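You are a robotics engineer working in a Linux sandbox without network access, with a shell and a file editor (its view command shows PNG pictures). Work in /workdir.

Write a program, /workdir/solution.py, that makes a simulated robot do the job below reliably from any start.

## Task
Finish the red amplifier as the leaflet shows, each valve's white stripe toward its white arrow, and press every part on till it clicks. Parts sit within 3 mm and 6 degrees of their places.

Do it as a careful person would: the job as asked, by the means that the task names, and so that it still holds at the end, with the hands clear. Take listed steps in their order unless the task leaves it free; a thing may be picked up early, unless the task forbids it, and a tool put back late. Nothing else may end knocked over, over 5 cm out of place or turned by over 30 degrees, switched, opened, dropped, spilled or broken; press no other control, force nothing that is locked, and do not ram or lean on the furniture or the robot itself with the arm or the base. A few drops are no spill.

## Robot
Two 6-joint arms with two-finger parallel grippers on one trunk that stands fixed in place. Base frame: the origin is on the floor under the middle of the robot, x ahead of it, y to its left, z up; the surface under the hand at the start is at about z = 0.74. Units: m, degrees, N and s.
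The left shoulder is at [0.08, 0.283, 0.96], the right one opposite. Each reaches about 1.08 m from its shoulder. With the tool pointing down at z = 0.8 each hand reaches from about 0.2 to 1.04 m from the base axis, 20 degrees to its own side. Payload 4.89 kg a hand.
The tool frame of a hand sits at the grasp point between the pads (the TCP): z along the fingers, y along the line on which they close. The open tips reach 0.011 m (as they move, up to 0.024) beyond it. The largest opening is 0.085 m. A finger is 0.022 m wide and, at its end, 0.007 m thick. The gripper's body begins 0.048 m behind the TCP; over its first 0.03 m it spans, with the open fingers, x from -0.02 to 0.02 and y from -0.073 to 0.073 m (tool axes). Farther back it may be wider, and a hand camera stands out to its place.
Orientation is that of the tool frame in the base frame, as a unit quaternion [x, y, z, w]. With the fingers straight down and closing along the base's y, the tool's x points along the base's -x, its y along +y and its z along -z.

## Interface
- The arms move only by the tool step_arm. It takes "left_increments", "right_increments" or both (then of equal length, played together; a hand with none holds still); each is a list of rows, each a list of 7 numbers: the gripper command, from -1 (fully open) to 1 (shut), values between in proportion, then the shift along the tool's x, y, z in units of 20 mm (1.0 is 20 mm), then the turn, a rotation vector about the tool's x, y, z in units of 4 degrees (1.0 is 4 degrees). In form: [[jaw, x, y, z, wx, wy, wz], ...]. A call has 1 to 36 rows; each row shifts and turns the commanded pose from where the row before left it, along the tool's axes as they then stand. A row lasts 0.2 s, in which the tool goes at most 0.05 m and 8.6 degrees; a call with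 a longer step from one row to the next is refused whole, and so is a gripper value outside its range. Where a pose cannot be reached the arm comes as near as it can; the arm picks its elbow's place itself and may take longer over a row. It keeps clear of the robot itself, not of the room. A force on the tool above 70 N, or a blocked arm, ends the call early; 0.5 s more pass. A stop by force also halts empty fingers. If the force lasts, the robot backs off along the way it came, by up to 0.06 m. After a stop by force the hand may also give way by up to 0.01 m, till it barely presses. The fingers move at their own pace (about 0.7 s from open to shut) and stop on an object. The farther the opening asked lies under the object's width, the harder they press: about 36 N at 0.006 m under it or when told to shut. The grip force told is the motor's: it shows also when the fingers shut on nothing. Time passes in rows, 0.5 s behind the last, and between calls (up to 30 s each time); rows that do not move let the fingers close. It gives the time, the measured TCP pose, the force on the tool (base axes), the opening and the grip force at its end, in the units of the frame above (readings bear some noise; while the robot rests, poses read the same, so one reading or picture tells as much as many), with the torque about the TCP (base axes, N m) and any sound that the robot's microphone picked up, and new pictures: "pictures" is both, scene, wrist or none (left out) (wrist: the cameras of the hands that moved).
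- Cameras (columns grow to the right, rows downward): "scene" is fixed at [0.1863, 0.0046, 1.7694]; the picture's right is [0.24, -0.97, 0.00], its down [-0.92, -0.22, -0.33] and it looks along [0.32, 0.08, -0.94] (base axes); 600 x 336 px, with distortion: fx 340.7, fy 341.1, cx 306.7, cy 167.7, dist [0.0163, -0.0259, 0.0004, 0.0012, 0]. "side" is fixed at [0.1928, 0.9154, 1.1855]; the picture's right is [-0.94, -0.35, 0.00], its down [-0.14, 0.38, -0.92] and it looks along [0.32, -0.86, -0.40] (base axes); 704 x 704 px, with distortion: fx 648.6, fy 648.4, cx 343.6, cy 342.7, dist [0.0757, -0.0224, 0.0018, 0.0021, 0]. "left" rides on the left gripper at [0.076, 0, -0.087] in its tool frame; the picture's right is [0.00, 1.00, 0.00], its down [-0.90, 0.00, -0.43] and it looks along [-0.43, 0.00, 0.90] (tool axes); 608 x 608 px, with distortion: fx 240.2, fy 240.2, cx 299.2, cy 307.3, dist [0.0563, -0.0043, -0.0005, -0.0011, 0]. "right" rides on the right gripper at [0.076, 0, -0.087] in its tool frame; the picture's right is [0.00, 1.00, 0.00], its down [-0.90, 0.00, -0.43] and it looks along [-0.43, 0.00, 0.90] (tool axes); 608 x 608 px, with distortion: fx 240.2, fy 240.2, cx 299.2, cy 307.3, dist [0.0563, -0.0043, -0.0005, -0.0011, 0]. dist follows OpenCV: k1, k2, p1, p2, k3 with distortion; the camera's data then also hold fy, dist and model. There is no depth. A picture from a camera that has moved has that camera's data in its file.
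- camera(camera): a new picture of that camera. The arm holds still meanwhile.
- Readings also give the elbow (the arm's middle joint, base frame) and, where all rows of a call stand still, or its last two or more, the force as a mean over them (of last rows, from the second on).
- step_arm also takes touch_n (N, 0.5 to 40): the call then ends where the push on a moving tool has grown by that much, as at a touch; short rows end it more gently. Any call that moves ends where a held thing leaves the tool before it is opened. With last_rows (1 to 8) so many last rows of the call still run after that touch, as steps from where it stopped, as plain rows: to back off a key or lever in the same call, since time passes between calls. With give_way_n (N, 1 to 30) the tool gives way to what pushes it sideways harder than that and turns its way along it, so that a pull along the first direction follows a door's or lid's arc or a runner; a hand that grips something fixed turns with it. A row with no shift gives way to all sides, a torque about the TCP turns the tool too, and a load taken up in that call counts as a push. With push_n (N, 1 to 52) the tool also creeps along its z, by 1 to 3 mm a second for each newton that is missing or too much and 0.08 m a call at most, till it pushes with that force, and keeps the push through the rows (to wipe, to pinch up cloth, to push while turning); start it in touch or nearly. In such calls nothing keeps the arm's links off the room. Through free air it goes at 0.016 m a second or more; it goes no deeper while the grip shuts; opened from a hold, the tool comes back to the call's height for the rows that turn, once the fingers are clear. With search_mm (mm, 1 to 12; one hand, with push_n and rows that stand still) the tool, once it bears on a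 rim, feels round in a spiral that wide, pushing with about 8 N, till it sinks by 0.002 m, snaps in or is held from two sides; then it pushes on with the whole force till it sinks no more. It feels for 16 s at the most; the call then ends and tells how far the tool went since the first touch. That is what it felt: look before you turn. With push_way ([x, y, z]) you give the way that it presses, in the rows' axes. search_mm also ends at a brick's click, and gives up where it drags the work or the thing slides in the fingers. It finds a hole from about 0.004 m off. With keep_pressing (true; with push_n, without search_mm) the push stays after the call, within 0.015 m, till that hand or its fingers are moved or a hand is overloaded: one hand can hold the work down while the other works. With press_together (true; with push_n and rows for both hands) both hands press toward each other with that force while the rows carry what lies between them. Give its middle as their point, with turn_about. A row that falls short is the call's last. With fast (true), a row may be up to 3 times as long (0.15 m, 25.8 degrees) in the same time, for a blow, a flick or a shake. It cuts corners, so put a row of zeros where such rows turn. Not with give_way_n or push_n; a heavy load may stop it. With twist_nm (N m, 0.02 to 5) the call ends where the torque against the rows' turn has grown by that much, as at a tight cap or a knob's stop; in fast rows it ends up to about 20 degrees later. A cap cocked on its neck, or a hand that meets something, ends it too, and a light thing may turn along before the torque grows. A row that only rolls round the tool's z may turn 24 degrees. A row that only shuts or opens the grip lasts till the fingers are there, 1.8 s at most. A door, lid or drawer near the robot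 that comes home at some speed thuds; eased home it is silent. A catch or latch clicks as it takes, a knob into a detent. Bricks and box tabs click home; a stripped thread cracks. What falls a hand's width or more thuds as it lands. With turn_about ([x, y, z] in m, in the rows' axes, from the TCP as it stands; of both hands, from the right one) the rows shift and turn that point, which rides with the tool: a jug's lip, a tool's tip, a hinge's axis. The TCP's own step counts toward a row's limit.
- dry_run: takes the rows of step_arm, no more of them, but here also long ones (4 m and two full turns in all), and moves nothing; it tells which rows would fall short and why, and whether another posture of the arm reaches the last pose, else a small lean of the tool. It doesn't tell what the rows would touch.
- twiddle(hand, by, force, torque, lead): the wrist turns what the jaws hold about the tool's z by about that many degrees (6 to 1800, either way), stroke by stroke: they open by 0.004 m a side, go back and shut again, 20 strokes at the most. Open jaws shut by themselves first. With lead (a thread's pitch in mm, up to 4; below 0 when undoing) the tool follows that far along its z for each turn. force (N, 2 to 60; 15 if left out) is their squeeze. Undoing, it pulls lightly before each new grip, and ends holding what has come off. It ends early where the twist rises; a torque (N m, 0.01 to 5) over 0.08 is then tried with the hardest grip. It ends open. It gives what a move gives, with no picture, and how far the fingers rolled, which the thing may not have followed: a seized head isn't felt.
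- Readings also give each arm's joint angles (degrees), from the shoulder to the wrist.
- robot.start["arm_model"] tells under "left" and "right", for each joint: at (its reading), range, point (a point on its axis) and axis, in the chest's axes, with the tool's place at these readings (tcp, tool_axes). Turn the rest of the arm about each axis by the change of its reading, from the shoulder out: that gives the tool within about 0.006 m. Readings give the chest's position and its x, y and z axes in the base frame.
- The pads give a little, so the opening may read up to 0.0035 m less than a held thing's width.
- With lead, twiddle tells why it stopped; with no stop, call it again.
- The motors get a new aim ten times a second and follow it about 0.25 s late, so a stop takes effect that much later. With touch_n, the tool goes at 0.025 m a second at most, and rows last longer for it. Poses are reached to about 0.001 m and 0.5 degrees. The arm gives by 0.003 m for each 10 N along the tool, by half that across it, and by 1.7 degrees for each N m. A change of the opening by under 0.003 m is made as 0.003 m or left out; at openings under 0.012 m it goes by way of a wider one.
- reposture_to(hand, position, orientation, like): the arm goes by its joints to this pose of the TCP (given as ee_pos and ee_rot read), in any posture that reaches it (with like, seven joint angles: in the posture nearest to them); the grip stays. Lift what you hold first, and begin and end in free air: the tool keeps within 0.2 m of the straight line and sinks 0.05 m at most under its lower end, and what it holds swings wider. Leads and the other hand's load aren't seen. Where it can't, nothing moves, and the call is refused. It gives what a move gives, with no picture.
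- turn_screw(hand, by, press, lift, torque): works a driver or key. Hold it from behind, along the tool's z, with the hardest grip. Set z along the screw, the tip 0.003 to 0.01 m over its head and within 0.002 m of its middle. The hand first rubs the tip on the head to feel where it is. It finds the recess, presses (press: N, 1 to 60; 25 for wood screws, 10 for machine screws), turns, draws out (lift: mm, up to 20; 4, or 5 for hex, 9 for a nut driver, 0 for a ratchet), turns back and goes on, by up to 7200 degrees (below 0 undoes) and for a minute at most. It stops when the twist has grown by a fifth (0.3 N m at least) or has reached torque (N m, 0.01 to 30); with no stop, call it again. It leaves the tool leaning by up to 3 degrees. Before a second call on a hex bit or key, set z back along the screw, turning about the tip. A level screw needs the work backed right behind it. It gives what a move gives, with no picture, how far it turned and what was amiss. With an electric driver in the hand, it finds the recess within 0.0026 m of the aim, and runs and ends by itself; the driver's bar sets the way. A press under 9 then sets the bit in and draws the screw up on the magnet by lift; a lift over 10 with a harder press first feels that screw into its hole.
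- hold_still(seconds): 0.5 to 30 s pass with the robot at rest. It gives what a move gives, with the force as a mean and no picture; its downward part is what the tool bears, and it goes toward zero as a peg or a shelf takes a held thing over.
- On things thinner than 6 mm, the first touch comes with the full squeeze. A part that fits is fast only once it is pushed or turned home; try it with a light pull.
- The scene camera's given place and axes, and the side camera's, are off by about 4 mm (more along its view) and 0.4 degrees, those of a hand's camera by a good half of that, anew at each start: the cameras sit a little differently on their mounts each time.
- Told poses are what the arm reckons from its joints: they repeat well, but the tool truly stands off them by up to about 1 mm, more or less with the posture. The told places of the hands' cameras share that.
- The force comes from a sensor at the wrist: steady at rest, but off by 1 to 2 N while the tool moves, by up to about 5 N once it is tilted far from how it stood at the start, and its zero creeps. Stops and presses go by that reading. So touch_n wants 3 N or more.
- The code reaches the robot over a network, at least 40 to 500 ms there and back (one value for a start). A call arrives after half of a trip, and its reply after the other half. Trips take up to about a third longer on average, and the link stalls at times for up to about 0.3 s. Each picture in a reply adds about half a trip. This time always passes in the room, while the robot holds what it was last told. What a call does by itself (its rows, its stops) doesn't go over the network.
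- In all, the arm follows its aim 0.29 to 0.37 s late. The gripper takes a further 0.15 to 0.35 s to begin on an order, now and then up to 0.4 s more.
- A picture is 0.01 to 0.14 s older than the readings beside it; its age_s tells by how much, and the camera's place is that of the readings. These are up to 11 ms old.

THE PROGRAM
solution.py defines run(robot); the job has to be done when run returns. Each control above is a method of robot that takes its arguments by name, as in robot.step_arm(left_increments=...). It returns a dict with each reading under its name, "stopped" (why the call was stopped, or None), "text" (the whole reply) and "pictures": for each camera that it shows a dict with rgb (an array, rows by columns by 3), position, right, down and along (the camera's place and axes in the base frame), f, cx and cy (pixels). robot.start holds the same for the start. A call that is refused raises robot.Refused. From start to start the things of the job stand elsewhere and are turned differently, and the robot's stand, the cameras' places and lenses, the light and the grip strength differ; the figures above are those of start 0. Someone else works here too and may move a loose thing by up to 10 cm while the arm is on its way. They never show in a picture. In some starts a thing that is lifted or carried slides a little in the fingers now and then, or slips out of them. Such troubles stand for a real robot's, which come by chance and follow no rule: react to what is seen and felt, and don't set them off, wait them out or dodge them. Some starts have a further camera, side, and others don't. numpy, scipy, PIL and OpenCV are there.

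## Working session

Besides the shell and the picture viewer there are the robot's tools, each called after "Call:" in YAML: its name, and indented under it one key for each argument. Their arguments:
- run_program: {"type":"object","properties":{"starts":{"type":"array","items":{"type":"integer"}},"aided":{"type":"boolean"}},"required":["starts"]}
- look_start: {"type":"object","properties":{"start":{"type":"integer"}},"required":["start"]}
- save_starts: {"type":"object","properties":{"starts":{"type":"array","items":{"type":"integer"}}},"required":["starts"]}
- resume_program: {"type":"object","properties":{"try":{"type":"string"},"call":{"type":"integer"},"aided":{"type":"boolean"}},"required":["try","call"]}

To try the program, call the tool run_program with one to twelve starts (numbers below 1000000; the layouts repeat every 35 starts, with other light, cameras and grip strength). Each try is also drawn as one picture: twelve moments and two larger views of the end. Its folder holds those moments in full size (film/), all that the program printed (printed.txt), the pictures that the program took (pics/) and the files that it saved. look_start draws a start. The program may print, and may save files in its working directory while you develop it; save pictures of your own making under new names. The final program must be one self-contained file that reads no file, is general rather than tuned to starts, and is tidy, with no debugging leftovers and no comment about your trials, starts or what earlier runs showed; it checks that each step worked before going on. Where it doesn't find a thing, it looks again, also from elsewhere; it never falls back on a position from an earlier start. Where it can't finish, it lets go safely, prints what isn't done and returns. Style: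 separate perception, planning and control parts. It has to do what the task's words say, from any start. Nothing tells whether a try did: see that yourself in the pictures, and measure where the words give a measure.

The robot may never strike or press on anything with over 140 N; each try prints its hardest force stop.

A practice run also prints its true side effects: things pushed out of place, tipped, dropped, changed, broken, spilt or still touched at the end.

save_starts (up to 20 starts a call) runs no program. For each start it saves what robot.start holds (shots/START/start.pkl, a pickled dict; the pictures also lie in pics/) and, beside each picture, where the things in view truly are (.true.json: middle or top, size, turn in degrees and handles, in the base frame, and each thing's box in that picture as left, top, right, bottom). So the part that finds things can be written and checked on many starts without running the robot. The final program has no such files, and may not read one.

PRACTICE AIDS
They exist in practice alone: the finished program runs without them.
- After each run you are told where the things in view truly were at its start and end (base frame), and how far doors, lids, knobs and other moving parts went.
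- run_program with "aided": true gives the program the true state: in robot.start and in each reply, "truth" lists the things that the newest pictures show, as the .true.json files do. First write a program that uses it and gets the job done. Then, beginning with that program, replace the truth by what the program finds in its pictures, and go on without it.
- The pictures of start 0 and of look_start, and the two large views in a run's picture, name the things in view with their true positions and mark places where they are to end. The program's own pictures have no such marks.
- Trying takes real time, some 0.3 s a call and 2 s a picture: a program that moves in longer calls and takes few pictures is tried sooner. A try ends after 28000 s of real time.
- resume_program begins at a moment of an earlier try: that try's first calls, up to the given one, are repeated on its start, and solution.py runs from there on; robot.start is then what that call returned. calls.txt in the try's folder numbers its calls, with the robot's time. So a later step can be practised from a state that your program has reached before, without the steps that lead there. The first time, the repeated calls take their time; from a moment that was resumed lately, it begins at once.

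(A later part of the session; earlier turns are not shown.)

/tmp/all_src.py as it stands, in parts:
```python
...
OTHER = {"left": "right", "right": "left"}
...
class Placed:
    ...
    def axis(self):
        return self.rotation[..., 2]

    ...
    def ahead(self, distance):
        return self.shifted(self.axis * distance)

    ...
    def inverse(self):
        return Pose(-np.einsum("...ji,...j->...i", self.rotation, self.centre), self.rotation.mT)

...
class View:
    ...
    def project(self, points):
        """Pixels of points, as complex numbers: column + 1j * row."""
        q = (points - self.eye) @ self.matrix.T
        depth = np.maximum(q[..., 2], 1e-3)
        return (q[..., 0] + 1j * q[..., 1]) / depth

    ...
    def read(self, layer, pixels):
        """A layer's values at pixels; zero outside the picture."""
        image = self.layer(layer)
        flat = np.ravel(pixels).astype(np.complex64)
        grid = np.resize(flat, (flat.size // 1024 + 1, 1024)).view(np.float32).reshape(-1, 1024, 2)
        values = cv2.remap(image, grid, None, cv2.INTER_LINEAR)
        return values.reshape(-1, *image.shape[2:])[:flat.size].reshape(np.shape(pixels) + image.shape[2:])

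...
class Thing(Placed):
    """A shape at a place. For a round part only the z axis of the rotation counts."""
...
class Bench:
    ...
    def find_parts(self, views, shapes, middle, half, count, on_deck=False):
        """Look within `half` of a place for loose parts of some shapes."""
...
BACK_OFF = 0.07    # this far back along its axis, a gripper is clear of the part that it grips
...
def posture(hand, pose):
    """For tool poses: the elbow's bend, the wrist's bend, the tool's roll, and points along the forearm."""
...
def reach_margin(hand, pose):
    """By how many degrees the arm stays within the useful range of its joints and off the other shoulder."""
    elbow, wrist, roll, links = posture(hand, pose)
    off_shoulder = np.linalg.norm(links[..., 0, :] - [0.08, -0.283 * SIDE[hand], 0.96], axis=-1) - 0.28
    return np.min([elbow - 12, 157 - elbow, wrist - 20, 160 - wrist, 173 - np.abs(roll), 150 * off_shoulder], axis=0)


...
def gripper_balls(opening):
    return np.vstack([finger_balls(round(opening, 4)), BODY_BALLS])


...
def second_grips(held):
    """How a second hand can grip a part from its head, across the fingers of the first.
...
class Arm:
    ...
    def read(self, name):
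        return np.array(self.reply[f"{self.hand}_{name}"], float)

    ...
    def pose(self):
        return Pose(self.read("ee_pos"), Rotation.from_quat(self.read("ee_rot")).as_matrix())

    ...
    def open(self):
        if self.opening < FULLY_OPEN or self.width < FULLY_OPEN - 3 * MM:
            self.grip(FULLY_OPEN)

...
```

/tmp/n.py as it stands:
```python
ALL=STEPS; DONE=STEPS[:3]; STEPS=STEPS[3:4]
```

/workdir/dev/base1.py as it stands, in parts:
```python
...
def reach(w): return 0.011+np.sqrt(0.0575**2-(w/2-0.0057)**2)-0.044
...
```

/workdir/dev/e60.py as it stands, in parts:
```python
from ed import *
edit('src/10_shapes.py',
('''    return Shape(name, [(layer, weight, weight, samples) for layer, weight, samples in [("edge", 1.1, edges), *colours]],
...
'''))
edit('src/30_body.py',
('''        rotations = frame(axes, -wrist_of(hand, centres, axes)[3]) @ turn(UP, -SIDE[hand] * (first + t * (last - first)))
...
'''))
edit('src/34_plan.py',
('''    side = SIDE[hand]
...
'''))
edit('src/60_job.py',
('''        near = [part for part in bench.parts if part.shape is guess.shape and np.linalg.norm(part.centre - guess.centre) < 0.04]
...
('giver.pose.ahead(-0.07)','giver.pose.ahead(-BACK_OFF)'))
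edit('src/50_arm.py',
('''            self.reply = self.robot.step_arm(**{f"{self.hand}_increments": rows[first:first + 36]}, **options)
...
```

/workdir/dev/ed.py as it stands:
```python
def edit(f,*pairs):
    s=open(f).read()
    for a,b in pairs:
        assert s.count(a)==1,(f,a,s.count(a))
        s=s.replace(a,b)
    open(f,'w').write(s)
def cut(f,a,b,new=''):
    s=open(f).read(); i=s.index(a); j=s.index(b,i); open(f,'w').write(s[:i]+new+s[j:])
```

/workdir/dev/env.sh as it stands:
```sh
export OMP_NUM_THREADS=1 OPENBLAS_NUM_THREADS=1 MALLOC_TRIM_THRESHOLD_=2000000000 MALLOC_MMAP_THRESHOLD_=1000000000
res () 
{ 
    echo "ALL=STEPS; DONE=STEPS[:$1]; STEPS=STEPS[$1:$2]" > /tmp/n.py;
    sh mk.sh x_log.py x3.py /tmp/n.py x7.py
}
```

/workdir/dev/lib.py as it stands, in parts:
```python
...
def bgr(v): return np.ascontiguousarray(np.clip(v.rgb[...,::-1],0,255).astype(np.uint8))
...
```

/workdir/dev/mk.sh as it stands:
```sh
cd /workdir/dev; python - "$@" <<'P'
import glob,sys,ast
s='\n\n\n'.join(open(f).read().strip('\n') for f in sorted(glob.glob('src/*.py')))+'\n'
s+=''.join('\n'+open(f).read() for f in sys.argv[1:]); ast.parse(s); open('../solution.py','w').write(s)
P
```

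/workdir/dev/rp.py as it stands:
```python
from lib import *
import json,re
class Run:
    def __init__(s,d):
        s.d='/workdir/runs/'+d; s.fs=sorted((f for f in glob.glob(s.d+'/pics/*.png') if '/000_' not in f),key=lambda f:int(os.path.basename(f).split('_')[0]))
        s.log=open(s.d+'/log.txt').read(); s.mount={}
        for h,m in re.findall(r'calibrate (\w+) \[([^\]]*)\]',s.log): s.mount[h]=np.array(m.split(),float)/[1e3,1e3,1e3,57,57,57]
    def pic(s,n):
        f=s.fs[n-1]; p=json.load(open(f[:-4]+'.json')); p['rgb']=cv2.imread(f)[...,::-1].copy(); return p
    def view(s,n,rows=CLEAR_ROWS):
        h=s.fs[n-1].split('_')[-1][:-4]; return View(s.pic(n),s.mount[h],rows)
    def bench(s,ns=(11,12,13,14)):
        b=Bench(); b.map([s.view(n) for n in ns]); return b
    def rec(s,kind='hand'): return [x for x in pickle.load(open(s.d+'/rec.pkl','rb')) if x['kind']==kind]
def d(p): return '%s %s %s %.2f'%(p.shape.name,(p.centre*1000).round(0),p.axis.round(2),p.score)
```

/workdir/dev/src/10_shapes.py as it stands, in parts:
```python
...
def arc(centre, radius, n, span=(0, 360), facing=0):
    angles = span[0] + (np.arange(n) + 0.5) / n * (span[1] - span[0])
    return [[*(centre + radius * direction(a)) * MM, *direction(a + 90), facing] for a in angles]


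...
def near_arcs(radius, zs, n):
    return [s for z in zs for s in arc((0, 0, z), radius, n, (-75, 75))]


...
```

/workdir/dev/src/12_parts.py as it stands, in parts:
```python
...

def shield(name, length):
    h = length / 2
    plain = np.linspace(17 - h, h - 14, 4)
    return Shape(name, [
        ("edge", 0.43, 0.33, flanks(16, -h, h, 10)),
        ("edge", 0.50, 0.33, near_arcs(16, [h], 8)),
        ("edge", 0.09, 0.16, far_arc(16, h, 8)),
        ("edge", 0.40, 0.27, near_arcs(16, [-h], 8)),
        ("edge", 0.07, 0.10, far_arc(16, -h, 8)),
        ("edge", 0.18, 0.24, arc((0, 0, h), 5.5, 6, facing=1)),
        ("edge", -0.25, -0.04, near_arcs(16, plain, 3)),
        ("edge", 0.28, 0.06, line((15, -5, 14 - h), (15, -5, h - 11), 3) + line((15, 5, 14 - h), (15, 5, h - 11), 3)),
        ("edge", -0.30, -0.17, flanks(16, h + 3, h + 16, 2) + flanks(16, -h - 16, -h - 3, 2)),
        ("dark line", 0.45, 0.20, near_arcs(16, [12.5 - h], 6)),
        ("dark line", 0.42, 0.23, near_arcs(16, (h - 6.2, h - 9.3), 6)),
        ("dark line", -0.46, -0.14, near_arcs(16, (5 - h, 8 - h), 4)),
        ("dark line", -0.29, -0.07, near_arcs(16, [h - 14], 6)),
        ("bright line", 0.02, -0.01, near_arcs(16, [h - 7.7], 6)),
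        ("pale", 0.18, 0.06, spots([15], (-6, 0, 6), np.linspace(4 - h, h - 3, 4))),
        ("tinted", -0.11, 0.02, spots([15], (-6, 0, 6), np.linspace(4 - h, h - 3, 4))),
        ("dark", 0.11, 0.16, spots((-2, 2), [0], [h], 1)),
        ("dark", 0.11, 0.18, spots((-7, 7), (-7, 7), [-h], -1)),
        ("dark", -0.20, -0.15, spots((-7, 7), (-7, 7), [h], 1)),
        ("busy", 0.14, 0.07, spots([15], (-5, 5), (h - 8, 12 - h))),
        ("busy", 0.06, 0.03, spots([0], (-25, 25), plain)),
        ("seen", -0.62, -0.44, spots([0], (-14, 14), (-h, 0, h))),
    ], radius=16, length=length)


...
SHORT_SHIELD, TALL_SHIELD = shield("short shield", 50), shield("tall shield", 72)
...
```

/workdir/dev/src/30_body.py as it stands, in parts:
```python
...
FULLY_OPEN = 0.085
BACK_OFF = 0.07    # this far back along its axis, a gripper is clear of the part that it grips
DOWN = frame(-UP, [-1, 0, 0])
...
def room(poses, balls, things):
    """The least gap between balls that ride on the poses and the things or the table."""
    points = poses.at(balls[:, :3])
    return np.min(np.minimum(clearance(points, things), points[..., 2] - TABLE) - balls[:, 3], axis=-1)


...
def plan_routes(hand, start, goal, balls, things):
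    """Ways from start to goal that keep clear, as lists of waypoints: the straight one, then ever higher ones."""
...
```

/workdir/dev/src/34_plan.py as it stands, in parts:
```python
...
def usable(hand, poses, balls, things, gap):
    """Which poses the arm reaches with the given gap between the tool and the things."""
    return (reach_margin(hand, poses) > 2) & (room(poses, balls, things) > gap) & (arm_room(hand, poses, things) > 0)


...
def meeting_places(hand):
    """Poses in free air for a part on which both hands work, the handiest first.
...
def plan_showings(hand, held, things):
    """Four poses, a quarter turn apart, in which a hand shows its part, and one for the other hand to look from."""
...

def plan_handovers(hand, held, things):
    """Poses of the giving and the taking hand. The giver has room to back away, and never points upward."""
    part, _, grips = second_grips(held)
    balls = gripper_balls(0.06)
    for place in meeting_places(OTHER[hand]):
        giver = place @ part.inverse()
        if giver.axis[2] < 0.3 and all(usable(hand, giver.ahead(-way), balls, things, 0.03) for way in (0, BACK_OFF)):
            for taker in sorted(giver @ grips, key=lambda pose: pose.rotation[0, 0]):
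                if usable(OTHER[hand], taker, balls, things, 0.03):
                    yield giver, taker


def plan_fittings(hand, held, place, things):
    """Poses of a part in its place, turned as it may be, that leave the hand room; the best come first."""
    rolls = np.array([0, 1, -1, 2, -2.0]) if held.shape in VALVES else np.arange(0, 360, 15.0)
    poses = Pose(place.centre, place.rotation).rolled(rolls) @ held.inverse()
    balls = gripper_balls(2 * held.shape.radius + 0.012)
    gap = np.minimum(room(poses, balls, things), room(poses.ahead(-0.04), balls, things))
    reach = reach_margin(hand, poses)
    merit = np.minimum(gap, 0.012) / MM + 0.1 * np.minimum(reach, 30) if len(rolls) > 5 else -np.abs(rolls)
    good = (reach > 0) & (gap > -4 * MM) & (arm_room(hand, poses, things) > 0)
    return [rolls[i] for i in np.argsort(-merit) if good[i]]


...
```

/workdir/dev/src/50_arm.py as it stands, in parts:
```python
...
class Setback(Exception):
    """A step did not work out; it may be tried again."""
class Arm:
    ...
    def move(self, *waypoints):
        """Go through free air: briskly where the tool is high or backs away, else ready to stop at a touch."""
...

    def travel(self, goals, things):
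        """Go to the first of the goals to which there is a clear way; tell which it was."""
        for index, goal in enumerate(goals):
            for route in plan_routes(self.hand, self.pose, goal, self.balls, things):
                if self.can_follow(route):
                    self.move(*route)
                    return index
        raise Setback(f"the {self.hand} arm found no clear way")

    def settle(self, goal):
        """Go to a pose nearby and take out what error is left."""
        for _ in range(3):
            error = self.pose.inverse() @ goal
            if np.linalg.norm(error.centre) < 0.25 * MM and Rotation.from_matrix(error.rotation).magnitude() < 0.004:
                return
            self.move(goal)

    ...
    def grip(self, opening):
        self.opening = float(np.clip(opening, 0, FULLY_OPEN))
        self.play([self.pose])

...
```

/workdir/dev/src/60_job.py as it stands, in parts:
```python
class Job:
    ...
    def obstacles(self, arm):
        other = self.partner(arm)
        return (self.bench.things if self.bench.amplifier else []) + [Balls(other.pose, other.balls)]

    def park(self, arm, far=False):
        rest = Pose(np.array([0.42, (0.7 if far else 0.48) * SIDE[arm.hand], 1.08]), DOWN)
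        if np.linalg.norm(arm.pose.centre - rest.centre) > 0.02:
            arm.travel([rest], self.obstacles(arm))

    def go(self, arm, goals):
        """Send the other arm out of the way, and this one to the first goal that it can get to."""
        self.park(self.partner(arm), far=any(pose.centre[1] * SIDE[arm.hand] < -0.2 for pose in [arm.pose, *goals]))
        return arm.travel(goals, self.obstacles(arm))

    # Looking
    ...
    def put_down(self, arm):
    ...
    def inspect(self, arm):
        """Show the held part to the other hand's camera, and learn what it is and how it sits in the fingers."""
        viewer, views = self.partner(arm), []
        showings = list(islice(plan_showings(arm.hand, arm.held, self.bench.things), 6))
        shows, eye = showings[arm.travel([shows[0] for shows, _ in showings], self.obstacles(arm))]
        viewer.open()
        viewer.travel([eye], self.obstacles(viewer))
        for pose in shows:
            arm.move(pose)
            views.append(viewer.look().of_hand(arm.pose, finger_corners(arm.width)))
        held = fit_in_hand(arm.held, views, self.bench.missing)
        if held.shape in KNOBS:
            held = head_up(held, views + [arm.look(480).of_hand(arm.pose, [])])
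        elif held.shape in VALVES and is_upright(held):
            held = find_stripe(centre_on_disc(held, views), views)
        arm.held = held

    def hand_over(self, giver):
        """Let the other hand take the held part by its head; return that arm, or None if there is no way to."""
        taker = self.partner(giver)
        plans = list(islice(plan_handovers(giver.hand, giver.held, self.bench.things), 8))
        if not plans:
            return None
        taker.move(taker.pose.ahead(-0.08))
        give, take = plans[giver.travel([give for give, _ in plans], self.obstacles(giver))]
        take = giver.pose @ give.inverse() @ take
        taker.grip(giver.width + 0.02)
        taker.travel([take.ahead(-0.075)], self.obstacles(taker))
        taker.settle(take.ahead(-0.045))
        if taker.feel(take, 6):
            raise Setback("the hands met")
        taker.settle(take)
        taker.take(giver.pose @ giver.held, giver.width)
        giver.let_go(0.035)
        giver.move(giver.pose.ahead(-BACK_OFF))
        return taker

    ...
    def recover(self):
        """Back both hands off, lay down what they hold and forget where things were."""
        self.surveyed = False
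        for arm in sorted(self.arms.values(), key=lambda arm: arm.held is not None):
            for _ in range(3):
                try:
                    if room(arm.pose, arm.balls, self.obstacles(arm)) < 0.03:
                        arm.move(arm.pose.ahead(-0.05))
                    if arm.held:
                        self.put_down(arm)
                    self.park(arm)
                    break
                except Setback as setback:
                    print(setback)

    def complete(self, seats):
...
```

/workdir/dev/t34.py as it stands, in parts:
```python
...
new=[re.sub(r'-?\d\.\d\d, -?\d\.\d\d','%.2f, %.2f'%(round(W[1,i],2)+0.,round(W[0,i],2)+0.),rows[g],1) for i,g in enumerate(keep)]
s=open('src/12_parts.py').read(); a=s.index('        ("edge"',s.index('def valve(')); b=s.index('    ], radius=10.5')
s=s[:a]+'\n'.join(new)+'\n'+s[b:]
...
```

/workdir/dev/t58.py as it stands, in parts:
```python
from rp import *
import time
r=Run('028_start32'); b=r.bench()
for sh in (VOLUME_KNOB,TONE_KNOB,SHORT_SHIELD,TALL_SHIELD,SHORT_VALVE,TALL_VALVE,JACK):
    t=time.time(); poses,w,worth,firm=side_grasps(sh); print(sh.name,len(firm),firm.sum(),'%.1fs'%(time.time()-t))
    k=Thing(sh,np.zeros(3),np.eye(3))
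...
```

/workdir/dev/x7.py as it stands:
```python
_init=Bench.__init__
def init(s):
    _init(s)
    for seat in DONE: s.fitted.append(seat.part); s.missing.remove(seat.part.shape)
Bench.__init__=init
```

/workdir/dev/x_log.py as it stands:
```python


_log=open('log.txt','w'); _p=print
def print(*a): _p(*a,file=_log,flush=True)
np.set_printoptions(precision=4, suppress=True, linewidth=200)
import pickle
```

```bash
cd /workdir/dev; . ./env.sh; python - <<'E'
from ed import *
cut('src/34_plan.py','def plan_handovers','def plan_fittings','''def plan_handovers(hand, held, things):
    """Poses of the giving and the taking hand. Both have room to back away, and neither points upward."""
    part, _, grips = second_grips(held)

    def is_good(hand, pose):
        return pose.axis[2] < 0.3 and all(usable(hand, pose.ahead(-way), gripper_balls(0.06), things, 0.03)
                                          for way in (0, BACK_OFF + 0.01))

    for place in meeting_places(OTHER[hand]):
        giver = place @ part.inverse()
        if is_good(hand, giver):
            takers = sorted(giver @ grips, key=lambda pose: pose.rotation[0, 0])
            yield from ((giver, taker) for taker in takers if is_good(OTHER[hand], taker))


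''')
E
python t60.py | cut -c1-170; python t58.py | grep zero
cat > t62.py <<'E'
from rp import *
r=Run('038_start29')
ims=[]
for ns,c in (((19,20,21),[0.583,0.256,0.765]),((32,33,34),[0.583,0.256,0.765]),((43,44,45),[0.6644,0.2038,0.765])):
    for n in ns:
        v=r.view(n); p=v.project(np.array(c)); x,y=int(p.real),int(p.imag); im=bgr(v)[max(y-50,0):y+50,max(x-50,0):x+50]
        ims.append(cv2.resize(im,(400,400),interpolation=cv2.INTER_CUBIC))
cv2.imwrite('/tmp/m.png',np.vstack([np.hstack(ims[i:i+3]) for i in (0,3,6)]))
E
python t62.py
```

```text
037_start29 [ 0.66 -0.14  0.74]
   short shield left n8 [0.5  0.02 0.95] [-0.7 -0.7 -0.1] (1, 11) (1, 4) | right n8 [ 0.42 -0.02  0.95] [-0.7  0.7 -0.1] (1, 10) (1, -3)
   tall shield left n8 [0.47 0.02 1.03] [ 0.4 -0.9  0.2] (1, 4) (1, 14) | right n8 [ 0.49 -0.12  0.95] [-0.4  0.9  0.2] (1, 1) (1, 18)
   volume knob left n8 [0.47 0.02 1.02] [ 0.4 -0.9  0.2] (1, 4) (1, 14) | right n8 [ 0.49 -0.02  0.94] [-0.4  0.9  0.2] (1, -4) (1, 9)
   tone knob left n8 [0.5  0.02 0.95] [-0.7 -0.7  0. ] (1, 9) (1, 4) | right n8 [ 0.42 -0.02  0.95] [-0.7  0.7  0. ] (1, 9) (1, -3)
037_start20 [0.76 0.05 0.74]
   short shield left n8 [0.5  0.02 0.95] [-0.7 -0.7 -0.1] (1, 11) (1, 4) | right n8 [ 0.5  -0.02  0.95] [-0.7  0.7 -0.1] (1, 11) (1, 4)
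   tall shield left n8 [0.47 0.02 1.03] [ 0.4 -0.9  0.2] (1, 4) (1, 14) | right n8 [ 0.49 -0.12  0.95] [-0.4  0.9  0.2] (1, 1) (1, 18)
   volume knob left n8 [0.47 0.02 1.02] [ 0.4 -0.9  0.2] (1, 4) (1, 14) | right n8 [ 0.49 -0.02  0.94] [-0.4  0.9  0.2] (1, -4) (1, 9)
   tone knob left n8 [0.5  0.02 0.95] [-0.7 -0.7  0. ] (1, 9) (1, 4) | right n8 [ 0.5  -0.02  0.95] [-0.7  0.7  0. ] (1, 9) (1, 4)
037_start24 [ 0.7  -0.01  0.74]
   short shield left n8 [0.5  0.02 0.95] [-0.7 -0.7 -0.1] (1, 11) (1, 4) | right n8 [ 0.5  -0.12  0.95] [-0.7  0.7 -0.1] (1, 14) (1, 10)
   tall shield left n8 [0.47 0.02 1.03] [ 0.4 -0.9  0.2] (1, 4) (1, 14) | right n8 [ 0.49 -0.02  1.03] [-0.4  0.9  0.2] (1, -4) (1, 13)
   volume knob left n8 [0.47 0.02 1.02] [ 0.4 -0.9  0.2] (1, 4) (1, 14) | right n8 [ 0.49 -0.12  0.94] [-0.4  0.9  0.2] (1, 1) (1, 18)
   tone knob left n8 [0.5  0.02 0.95] [-0.7 -0.7  0. ] (1, 9) (1, 4) | right n8 [ 0.5  -0.12  0.95] [-0.7  0.7  0. ] (1, 13) (1, 10)
037_start27 [ 0.69 -0.1   0.74]
   short shield left n8 [0.5  0.02 0.95] [-0.7 -0.7 -0.1] (1, 11) (1, 4) | right n8 [ 0.42 -0.02  0.95] [-0.7  0.7 -0.1] (1, 10) (1, -3)
   tall shield left n8 [0.47 0.02 1.03] [ 0.4 -0.9  0.2] (1, 4) (1, 14) | right n8 [ 0.41 -0.12  0.95] [-0.4  0.9  0.2] (1, 1) (1, 10)
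   volume knob left n8 [0.47 0.02 1.02] [ 0.4 -0.9  0.2] (1, 4) (1, 14) | right n8 [ 0.49 -0.12  0.94] [-0.4  0.9  0.2] (1, 1) (1, 18)
   tone knob left n8 [0.5  0.02 0.95] [-0.7 -0.7  0. ] (1, 9) (1, 4) | right n6 [ 0.42 -0.02  0.95] [-0.7  0.7  0. ] (1, 9) (1, -3)
037_start50 [ 0.8  -0.12  0.74]
   short shield left n8 [0.5  0.02 0.95] [-0.7 -0.7 -0.1] (1, 11) (1, 4) | right n8 [ 0.5  -0.02  0.95] [-0.7  0.7 -0.1] (1, 11) (1, 4)
   tall shield left n8 [0.47 0.02 1.03] [ 0.4 -0.9  0.2] (1, 4) (1, 14) | right n8 [ 0.49 -0.12  0.95] [-0.4  0.9  0.2] (1, 1) (1, 18)
   volume knob left n8 [0.47 0.02 1.02] [ 0.4 -0.9  0.2] (1, 4) (1, 14) | right n8 [ 0.49 -0.02  0.94] [-0.4  0.9  0.2] (1, -4) (1, 9)
   tone knob left n8 [0.5  0.02 0.95] [-0.7 -0.7  0. ] (1, 9) (1, 4) | right n8 [ 0.5  -0.02  0.95] [-0.7  0.7  0. ] (1, 9) (1, 4)
033_start13 [ 0.83 -0.26  0.74]
   short shield left n8 [0.5  0.02 0.95] [-0.7 -0.7 -0.1] (1, 11) (1, 4) | right n8 [ 0.5  -0.02  0.95] [-0.7  0.7 -0.1] (1, 11) (1, 4)
   tall shield left n8 [0.47 0.02 1.03] [ 0.4 -0.9  0.2] (1, 4) (1, 14) | right n8 [ 0.49 -0.02  1.03] [-0.4  0.9  0.2] (1, -4) (1, 13)
   volume knob left n8 [0.47 0.02 1.02] [ 0.4 -0.9  0.2] (1, 4) (1, 14) | right n8 [ 0.41 -0.12  0.94] [-0.4  0.9  0.2] (1, 1) (1, 10)
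   tone knob left n8 [0.5  0.02 0.95] [-0.7 -0.7  0. ] (1, 9) (1, 4) | right n8 [ 0.5  -0.02  0.95] [-0.7  0.7  0. ] (1, 9) (1, 4)
033_start7 [0.7  0.06 0.74]
   short shield left n8 [0.5  0.02 0.95] [-0.7 -0.7 -0.1] (1, 11) (1, 4) | right n8 [ 0.5  -0.02  0.95] [-0.7  0.7 -0.1] (1, 11) (1, 4)
   tall shield left n8 [0.47 0.02 1.03] [ 0.4 -0.9  0.2] (1, 4) (1, 14) | right n8 [ 0.41 -0.12  0.95] [-0.4  0.9  0.2] (1, 1) (1, 10)
   volume knob left n8 [0.47 0.02 1.02] [ 0.4 -0.9  0.2] (1, 4) (1, 14) | right n8 [ 0.49 -0.02  0.94] [-0.4  0.9  0.2] (1, -4) (1, 9)
   tone knob left n8 [0.5  0.12 0.95] [-0.7 -0.7  0. ] (1, 13) (1, 10) | right n8 [ 0.5  -0.02  0.95] [-0.7  0.7  0. ] (1, 9) (1, 4)
  zero 0 of 28
  zero 0 of 26
  zero 0 of 41
  zero 0 of 41
  zero 0 of 41
  zero 0 of 41
  zero 0 of 41
```

View /tmp/m.png

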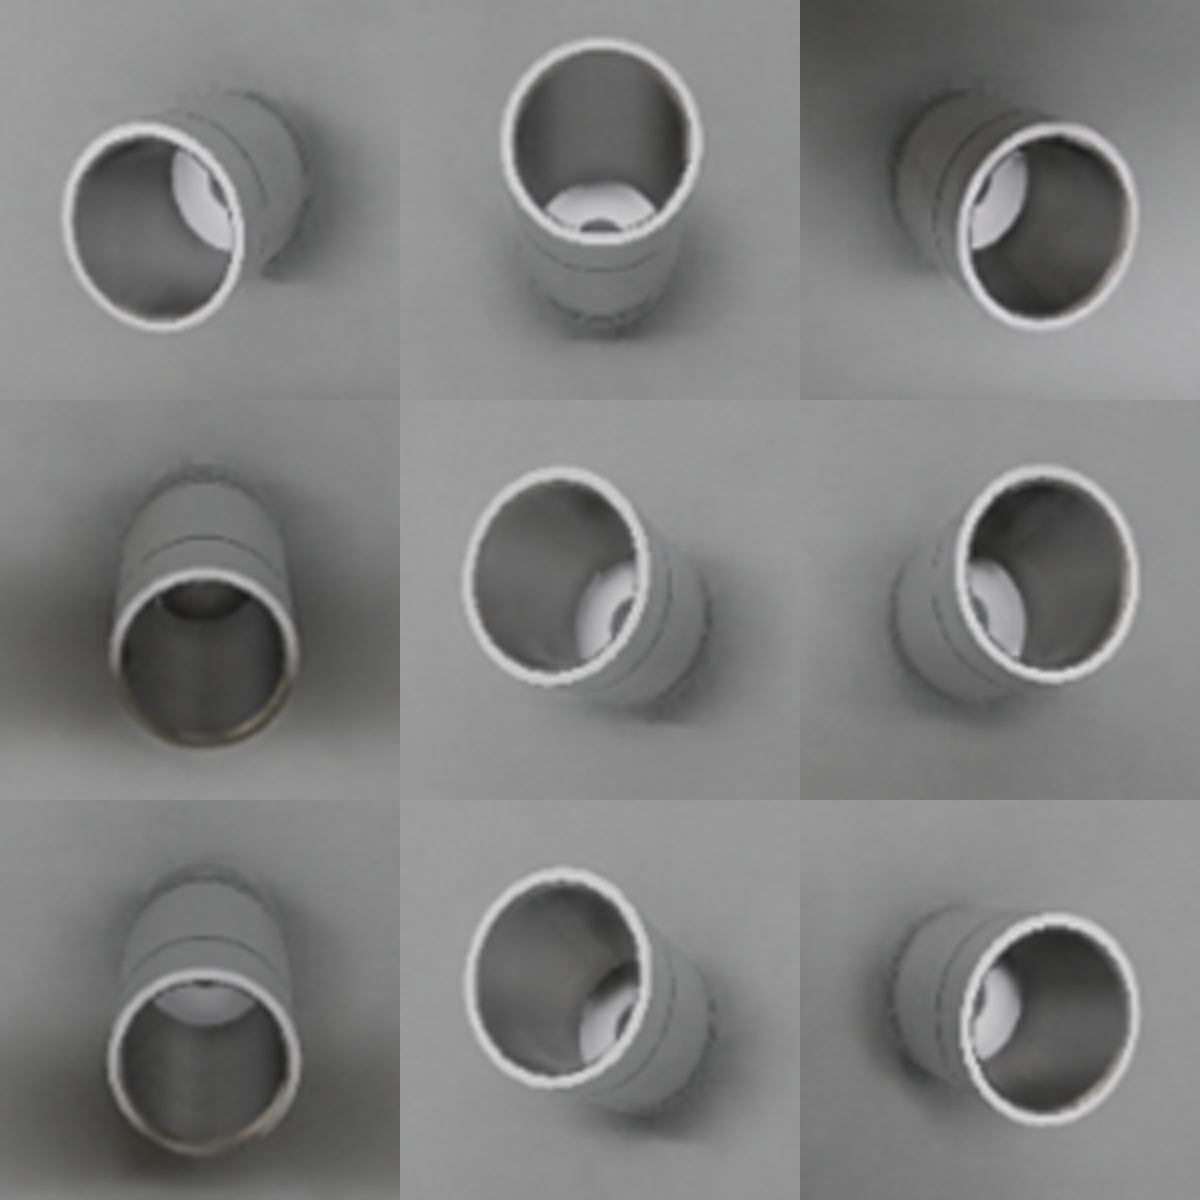

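```bash
cd /workdir/dev; . ./env.sh; cat > t63.py <<'E'
from rp import *
r=Run('038_start29'); b=r.bench()
for ns,c in (((19,20,21),[0.583,0.256,0.765]),((32,33,34),[0.583,0.256,0.765]),((43,44,45),[0.6644,0.2038,0.765]),((15,16,17,18),[0.583,0.256,0.765]),((65,66,67),[.551,.1206,.756])):
    b.candidates=[]; vs=[r.view(n) for n in ns]
    b.find_parts(vs,[SHORT_SHIELD,TALL_SHIELD],np.array(c),0.065,5)
    print(ns); 
    for p in sorted(b.candidates,key=lambda p:-p.score)[:3]: print('   ',d(p))
E
python t63.py; python - <<'E'
from ed import *
edit('src/10_shapes.py' if 'def shield' in open('src/10_shapes.py').read() else 'src/12_parts.py',
('''        ("bright line", 0.02, -0.01, near_arcs(16, [h - 7.7], 6)),
''','''        ("bright line", 0.02, -0.01, near_arcs(16, [h - 7.7], 6)),
        ("bright line", 0.00, 0.30, arc((0, 0, -h), 15.2, 16, facing=-1)),
'''))
E
python t63.py; ls -t t*.py | head -70 | tr '\n' ' '
```

```text
(19, 20, 21)
    short shield [582. 255. 766.] [ 0.01 -0.02 -1.  ] 0.21
    short shield [584. 254. 762.] [-0.04  0.06  1.  ] 0.17
(32, 33, 34)
    short shield [582. 256. 765.] [-0.   -0.04 -1.  ] 0.31
    short shield [585. 256. 763.] [-0.07 -0.    1.  ] 0.23
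    tall shield [583. 255. 774.] [ 0.01  0.02 -1.  ] 0.09
(43, 44, 45)
    short shield [665. 204. 763.] [-0.01 -0.01 -1.  ] 0.30
    short shield [666. 205. 770.] [ 0.04  0.02 -1.  ] 0.19
    short shield [665. 202. 764.] [0.03 0.04 1.  ] 0.18
(15, 16, 17, 18)
    short shield [583. 256. 763.] [-0.   -0.05 -1.  ] 0.34
    tall shield [580. 254. 774.] [ 0.14  0.03 -0.99] 0.17
(65, 66, 67)
    short shield [551. 120. 756.] [ 0.02  1.   -0.  ] 0.56
    short shield [551. 121. 756.] [ 0.01  1.   -0.  ] 0.56
    tall shield [551. 131. 756.] [ 0.02  1.   -0.01] 0.13
(19, 20, 21)
    short shield [583. 255. 764.] [-0.01 -0.   -1.  ] 0.38
    short shield [584. 254. 762.] [-0.04  0.06  1.  ] 0.17
(32, 33, 34)
    short shield [583. 255. 763.] [ 0.   -0.01 -1.  ] 0.49
    short shield [585. 256. 763.] [-0.07 -0.    1.  ] 0.23
    short shield [580. 251. 766.] [-0.11 -0.2  -0.97] 0.17
(43, 44, 45)
    short shield [665. 204. 763.] [-0. -0. -1.] 0.49
    short shield [664. 207. 765.] [-0.03  0.14 -0.99] 0.22
    short shield [665. 202. 764.] [0.03 0.04 1.  ] 0.18
(15, 16, 17, 18)
    short shield [583. 256. 763.] [-0.   -0.04 -1.  ] 0.42
    tall shield [580. 254. 774.] [ 0.13  0.03 -0.99] 0.23
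(65, 66, 67)
    short shield [551. 121. 756.] [ 0.01  1.   -0.  ] 0.56
    short shield [551. 121. 756.] [ 0.01  1.   -0.  ] 0.56
    tall shield [551. 131. 756.] [ 0.02  1.   -0.01] 0.14
t63.py t62.py t61.py t60.py t59.py tw3.py tw.py tw2.py t58.py t57.py t56.py t55.py t54.py t53.py t52.py t51.py t50.py t41.py t48.py t43.py t47.py t46.py t45.py t44.py t42.py t40.py t39.py t38.py t37.py t36.py t35.py t34.py t33.py t32.py t31.py t30.py t23.py t22.py t18.py t21.py t20.py t19.py t17.py tr1.py t12.py t16.py tr2.py t10.py t8.py t15.py t14.py t13.py t11.py t9.py t7.py t6.py t5.py t3.py t4.py t2.py t1.py 
```

```bash
cd /workdir/dev; . ./env.sh; res 3 4
```

```text
(no output)
```

Call:
resume_program:
  try: "037_start29"
  call: 422
  aided: true

```text
start 29: the program ran to its end; ended at 1219 s after 226 calls; force stops 0; side effects: none; picture: runs/039_start29/film.png
truly, at the start (base frame, m): headphone amplifier middle [0.478, -0.043, 0.784], turned -89.0 degrees; short valve middle [0.527, 0.112, 0.75], turned -117.0 degrees; tall valve middle [0.279, 0.271, 0.751], turned -72.0 degrees; tall valve middle [0.475, 0.19, 0.782], turned -90.0 degrees; short valve shield middle [0.525, 0.376, 0.756], turned 71.0 degrees; tall valve shield middle [0.391, 0.191, 0.77], turned -97.0 degrees; tall valve shield middle [0.342, 0.067, 0.765], turned -131.0 degrees; volume knob middle [0.392, -0.231, 0.756], turned -60.0 degrees; tone knob middle [0.298, -0.277, 0.749], turned -66.0 degrees; jack adapter middle [0.484, -0.285, 0.779], turned -81.0 degrees; amplifier leaflet middle [0.735, -0.128, 0.873], turned -82.0 degrees; recorder case middle [0.485, 0.51, 0.749], turned -90.0 degrees; knob board middle [0.415, -0.296, 0.761], turned -81.0 degrees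; recorder foot joint middle [0.33, 0.43, 0.762], turned -90.0 degrees; valve board middle [0.405, 0.155, 0.747], turned -90.0 degrees; recorder head joint middle [0.33, 0.547, 0.763], turned -90.0 degrees
truly, at the end (base frame, m): headphone amplifier middle [0.478, -0.043, 0.784], turned -89.0 degrees; short valve middle [0.485, -0.043, 0.801], turned -90.0 degrees; tall valve middle [0.484, 0.021, 0.812], turned -89.0 degrees; tall valve middle [0.486, -0.107, 0.811], turned -88.0 degrees; short valve shield middle [0.485, -0.043, 0.808], turned 31.0 degrees; tall valve shield middle [0.391, 0.191, 0.77], turned -97.0 degrees; tall valve shield middle [0.342, 0.067, 0.765], turned -131.0 degrees; volume knob middle [0.392, -0.231, 0.756], turned -60.0 degrees; tone knob middle [0.298, -0.277, 0.749], turned -66.0 degrees; jack adapter middle [0.484, -0.285, 0.779], turned -81.0 degrees; recorder foot joint middle [0.33, 0.43, 0.762], turned -90.0 degrees; recorder head joint middle [0.33, 0.547, 0.763], turned -90.0 degrees; recorder case middle [0.485, 0.51, 0.749], turned -90.0 degrees; recorder middle joint middle [0.267, 0.505, 0.76], turned -90.0 degrees; recorder rest middle [0.3, 0.505, 0.746], turned -90.0 degrees; knob board middle [0.415, -0.296, 0.761], turned -81.0 degrees
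```

```bash
cd /workdir/dev; cut -c1-200 ../runs/039_start29/log.txt
```

```text
  [0-15 p4 t850] map_table 1.16 1.13 0.93 1.24 wall 0.898 err [-0.6 -2.2] -0.3
  [15-26 p7 t872] calibrate left [ 0.9 -1.2 -1.4 -0.1 -0.1 -0. ] err [-0.5 -0.6] -0.3
  [26-37 p10 t890] calibrate right [-0.   1.6 -4.   0.1 -0.1 -0.1] err [-0.1 -0.7] -0.0
  [37-53 p14 t913] map_table 1.15 1.15 0.96 1.39 wall 0.893 err [-1.5 -2. ] -0.1
  [53-67 p18 t934] search short shield 0 tall shield 0.60 | tall shield 0.59 | short shield 0.36
  [67-77 p21 t967] look_closely left short shield [582.6 255.2 765. ] [ 0.  0. -1.] 0.40 err [-0.4 -0.8  0. ] tilt 180 yaw -72.0
  [77-89 p21 t990] pick left grasp w32 o48 m14.7 firm axis [-0. -0. -1.] width 32.5
  [89-102 p25 t1015] inspect left short shield [ 1.  0. 19.] [-0.  0.  1.] 0.50 x90 err [ 0.2  0.5 -0.7] tilt 135 yaw 156.0
      ?? call 137 left hand out of reach, approached as far as the arm can: row 1 (row 1: the arm would meet the robot's body; short by 0.004 m and 0.0 degrees)
Setback: the left arm fell short.
the left arm fell short
the left arm fell short
the left arm fell short
      feel 4 True [0.5 0.2 7.9] [1. 1. 1.]
  [141-152 p25 t1081] put_down short shield [ 290.4 -154.7  764.9] [ 0. -0.  1.] 0.30
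  [137-155 p25 t1087] recover 
  [155-171 p29 t1106] map_table 1.15 1.13 0.95 1.39 wall 0.893 err [-1.4 -2.1] -0.1
  [171-181 p32 t1129] look_closely right short shield [ 290.4 -155.8  765. ] [0. 0. 1.] 0.50 err [-0.6 -0.8  0. ] tilt 0 yaw -47.0
  [181-193 p32 t1154] pick right grasp w32 o48 m14.2 firm axis [ 0.  0. -1.] width 32.0
  [193-206 p36 t1179] inspect right short shield [-0.4  0.  27.1] [-0.  0. -1.] 0.45 x90 err [-0.3  0.4 -0.3] tilt 45 yaw 170.0
  [210-211 p37 t1193] check_amplifier True 0.71 err [-0.2 -0.9] -0.1
  [213-214 p38 t1197] check_amplifier True 0.71 err [-0.1 -0.8] -0.1
      feel 4 True [0.  0.1 1.1] [-0.  1. -0.]
      ! call 219 snap 
      feel 30.0 False [0.4 0.7 7.4] [-2.  2. 18.]
  [206-223 p38 t1214] fit True short shield
The short shield is fitted.
  [223-225 p38 t1219] recover 
SEATED 1 0,-0,0
END real 233 cpu 73 sim 1219 calls 226 pics 39
```

```bash
cd /workdir/dev; . ./env.sh; cat > t61.py <<'E'
from rp import *
r=Run('039_start29'); print(len(r.fs)); b=r.bench()
x=r.rec()[0]; held=Thing(SHORT_SHIELD,x['out'][1],x['out'][2])
for g,t in islice(plan_handovers('left',held,b.things),8):
    print(g.centre.round(3),g.axis.round(2),posture('left',g.ahead(-0.07))[3][:2].round(2).tolist(),np.round(posture('left',g.ahead(-0.07))[:3]),reach_margin('left',g.ahead(-0.07)).round())
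E
python t61.py; awk '$2>1015 && $2<1090' ../runs/039_start29/calls.txt | awk '{printf "%s %s %s; ",$1,$2,$4}'; ls ../runs/039_start29/film
```

```text
39
[0.387 0.013 0.951] [ 0.71 -0.71 -0.  ] [[0.17, 0.23, 0.95], [0.17, 0.23, 0.85]] [152.  67.  -0.] 5.0
[0.387 0.013 0.951] [ 0.71 -0.71 -0.  ] [[0.17, 0.23, 0.95], [0.17, 0.23, 0.85]] [152.  67.  -0.] 5.0
[ 0.387 -0.087  0.951] [ 0.71 -0.71 -0.  ] [[0.17, 0.13, 0.95], [0.17, 0.13, 0.85]] [138.  89.  -0.] 19.0
[ 0.387 -0.087  0.951] [ 0.71 -0.71 -0.  ] [[0.17, 0.13, 0.95], [0.17, 0.13, 0.85]] [138.  89.  -0.] 19.0
[0.467 0.013 1.031] [ 0.71 -0.71 -0.  ] [[0.25, 0.23, 1.03], [0.25, 0.23, 0.93]] [148.  59.  -0.] 9.0
[0.467 0.013 1.031] [ 0.71 -0.71 -0.  ] [[0.25, 0.23, 1.03], [0.25, 0.23, 0.93]] [148.  59.  -0.] 9.0
[ 0.467 -0.087  1.031] [ 0.71 -0.71 -0.  ] [[0.25, 0.13, 1.03], [0.25, 0.13, 0.93]] [135.  79.  -0.] 22.0
[ 0.467 -0.087  1.031] [ 0.71 -0.71 -0.  ] [[0.25, 0.13, 1.03], [0.25, 0.13, 0.93]] [135.  79.  -0.] 22.0
524 1015.1 camera; 525 1018.8 step_arm; 526 1019.1 dry_run; 527 1019.4 dry_run; 528 1019.6 dry_run; 529 1019.9 dry_run; 530 1020.2 dry_run; 531 1020.5 dry_run; 532 1020.9 dry_run; 533 1021.2 dry_run; 534 1021.5 dry_run; 535 1021.8 dry_run; 536 1022.0 dry_run; 537 1022.3 dry_run; 538 1022.6 dry_run; 539 1022.8 dry_run; 540 1023.1 dry_run; 541 1023.4 dry_run; 542 1023.7 dry_run; 543 1024.0 dry_run; 544 1024.2 dry_run; 545 1029.0 step_arm; 546 1031.0 step_arm; 547 1032.6 step_arm; 548 1032.8 dry_run; 549 1037.4 step_arm; 550 1038.4 step_arm; 551 1039.4 step_arm; 552 1040.4 step_arm; 553 1043.7 step_arm; 554 1044.7 step_arm; 555 1045.7 step_arm; 556 1046.7 step_arm; 557 1048.3 step_arm; 558 1049.9 step_arm; 559 1050.9 step_arm; 560 1051.9 step_arm; 561 1052.9 step_arm; 562 1053.9 step_arm; 563 1055.1 step_arm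; 564 1055.6 dry_run; 565 1055.9 dry_run; 566 1056.2 dry_run; 567 1058.1 step_arm; 568 1065.2 step_arm; 569 1065.5 dry_run; 570 1067.7 step_arm; 571 1074.0 step_arm; 572 1078.3 step_arm; 573 1079.9 step_arm; 574 1081.2 step_arm; 575 1081.5 dry_run; 576 1083.5 step_arm; 577 1086.9 step_arm; 578 1088.3 step_arm; 579 1088.6 dry_run; 00_831s.png
01_878s.png
02_925s.png
03_925s.png
04_975s.png
05_1029s.png
06_1084s.png
07_1141s.png
08_1201s.png
09_1201s.png
10_1219s.png
11_1219s.png
```

View /workdir/runs/039_start29/film.png

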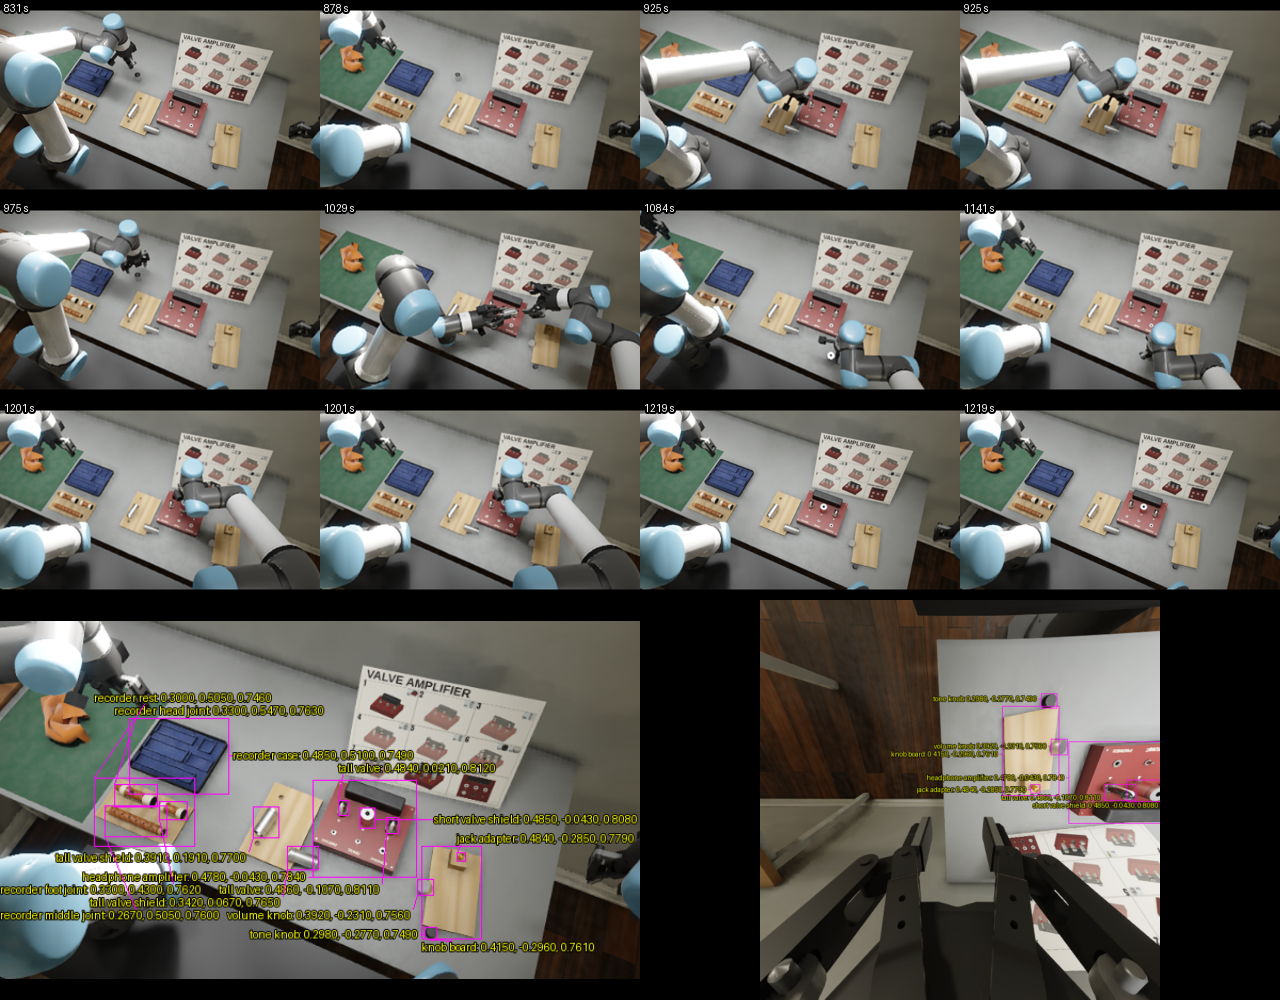

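```bash
cd /workdir/dev; . ./env.sh; python - <<'E'
from ed import *
cut('src/50_arm.py','    def travel(','    def settle(','''    def reach(self, goal, things):
        """Go to a goal if there is a clear way; tell whether there was."""
        route = next(filter(self.can_follow, plan_routes(self.hand, self.pose, goal, self.balls, things)), None)
        if route:
            self.move(*route)
        return bool(route)

''')
edit('src/60_job.py',
('''    def park(self, arm, far=False):
''','''    def reach(self, arm, *goals):
        return all(arm.reach(goal, self.obstacles(arm)) for goal in goals)

    def travel(self, arm, goals):
        """Go to the first of the goals to which there is a clear way; tell which it was."""
        for index, goal in enumerate(goals):
            if self.reach(arm, goal):
                return index
        raise Setback(f"the {arm.hand} arm found no clear way")

    def park(self, arm, far=False):
'''),
('''            arm.travel([rest], self.obstacles(arm))
''','''            self.travel(arm, [rest])
'''),
('''        return arm.travel(goals, self.obstacles(arm))
''','''        return self.travel(arm, goals)
'''),
('''        showings = list(islice(plan_showings(arm.hand, arm.held, self.bench.things), 6))
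        shows, eye = showings[arm.travel([shows[0] for shows, _ in showings], self.obstacles(arm))]
        viewer.open()
        viewer.travel([eye], self.obstacles(viewer))
''','''        for shows, eye in islice(plan_showings(arm.hand, arm.held, self.bench.things), 12):
            if self.reach(arm, shows[0]) and self.reach(viewer, eye):
                break
        else:
            raise Setback("the hands found no place to meet")
        viewer.open()
'''),
('''        plans = list(islice(plan_handovers(giver.hand, giver.held, self.bench.things), 8))
        if not plans:
            return None
        taker.move(taker.pose.ahead(-0.08))
        give, take = plans[giver.travel([give for give, _ in plans], self.obstacles(giver))]
        take = giver.pose @ give.inverse() @ take
        taker.grip(giver.width + 0.02)
        taker.travel([take.ahead(-0.075)], self.obstacles(taker))
''','''        self.reach(taker, taker.pose.ahead(-0.08))
        taker.grip(giver.width + 0.02)
        for give, take in islice(plan_handovers(giver.hand, giver.held, self.bench.things), 24):
            if self.reach(giver, give.ahead(-BACK_OFF), give) and self.reach(taker, take.ahead(-BACK_OFF)):
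                break
        else:
            return None
        take = giver.pose @ give.inverse() @ take
'''),
('''        for arm in sorted(self.arms.values(), key=lambda arm: arm.held is not None):
            for _ in range(3):
                try:
                    if room(arm.pose, arm.balls, self.obstacles(arm)) < 0.03:
                        arm.move(arm.pose.ahead(-0.05))
                    if arm.held:
                        self.put_down(arm)
                    self.park(arm)
                    break
                except Setback as setback:
                    print(setback)
''','''        for arm in sorted(self.arms.values(), key=lambda arm: arm.held is not None) * 3:
            try:
                if room(arm.pose, arm.balls, self.obstacles(arm)) < 0.03:
                    arm.move(arm.pose.ahead(-0.05))
                if arm.held:
                    self.put_down(arm)
                self.park(arm)
            except Setback as setback:
                print(f"Setback: {setback}.")
'''))
edit('src/34_plan.py',('(0, BACK_OFF + 0.01)','(0, BACK_OFF)'))
edit('src/30_body.py',('BACK_OFF = 0.07 ','BACK_OFF = 0.075 '))
E
grep -n "travel\|BACK_OFF" src/*.py; res 3 4
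```

```text
src/30_body.py:7:BACK_OFF = 0.075    # this far back along its axis, a gripper is clear of the part that it grips
src/34_plan.py:88:                                          for way in (0, BACK_OFF))
src/60_job.py:26:    def travel(self, arm, goals):
src/60_job.py:36:            self.travel(arm, [rest])
src/60_job.py:41:        return self.travel(arm, goals)
src/60_job.py:155:        grasp = grasps[self.go(arm, [grasp.pose.ahead(-BACK_OFF) for grasp in grasps])]
src/60_job.py:202:            if self.reach(giver, give.ahead(-BACK_OFF), give) and self.reach(taker, take.ahead(-BACK_OFF)):
src/60_job.py:213:        giver.move(giver.pose.ahead(-BACK_OFF))
```

Call:
resume_program:
  try: "037_start29"
  call: 422
  aided: true

```text
start 29: the program ran to its end; ended at 1117 s after 197 calls; force stops 0; side effects: none; picture: runs/040_start29/film.png
truly, at the start (base frame, m): headphone amplifier middle [0.478, -0.043, 0.784], turned -89.0 degrees; short valve middle [0.527, 0.112, 0.75], turned -117.0 degrees; tall valve middle [0.279, 0.271, 0.751], turned -72.0 degrees; tall valve middle [0.475, 0.19, 0.782], turned -90.0 degrees; short valve shield middle [0.525, 0.376, 0.756], turned 71.0 degrees; tall valve shield middle [0.391, 0.191, 0.77], turned -97.0 degrees; tall valve shield middle [0.342, 0.067, 0.765], turned -131.0 degrees; volume knob middle [0.392, -0.231, 0.756], turned -60.0 degrees; tone knob middle [0.298, -0.277, 0.749], turned -66.0 degrees; jack adapter middle [0.484, -0.285, 0.779], turned -81.0 degrees; amplifier leaflet middle [0.735, -0.128, 0.873], turned -82.0 degrees; recorder case middle [0.485, 0.51, 0.749], turned -90.0 degrees; knob board middle [0.415, -0.296, 0.761], turned -81.0 degrees; recorder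 foot joint middle [0.33, 0.43, 0.762], turned -90.0 degrees; valve board middle [0.405, 0.155, 0.747], turned -90.0 degrees; recorder head joint middle [0.33, 0.547, 0.763], turned -90.0 degrees
truly, at the end (base frame, m): headphone amplifier middle [0.478, -0.043, 0.784], turned -89.0 degrees; short valve middle [0.485, -0.043, 0.801], turned -90.0 degrees; tall valve middle [0.484, 0.021, 0.812], turned -89.0 degrees; tall valve middle [0.486, -0.107, 0.811], turned -88.0 degrees; short valve shield middle [0.485, -0.043, 0.808], turned 171.0 degrees; tall valve shield middle [0.391, 0.191, 0.77], turned -97.0 degrees; tall valve shield middle [0.342, 0.067, 0.765], turned -131.0 degrees; volume knob middle [0.392, -0.231, 0.756], turned -60.0 degrees; tone knob middle [0.298, -0.277, 0.749], turned -66.0 degrees; jack adapter middle [0.484, -0.285, 0.779], turned -81.0 degrees; recorder foot joint middle [0.33, 0.43, 0.762], turned -90.0 degrees; recorder head joint middle [0.33, 0.547, 0.763], turned -90.0 degrees; recorder case middle [0.485, 0.51, 0.749], turned -90.0 degrees; recorder middle joint middle [0.267, 0.505, 0.76], turned -90.0 degrees; recorder rest middle [0.3, 0.505, 0.746], turned -90.0 degrees; knob board middle [0.415, -0.296, 0.761], turned -81.0 degrees
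```

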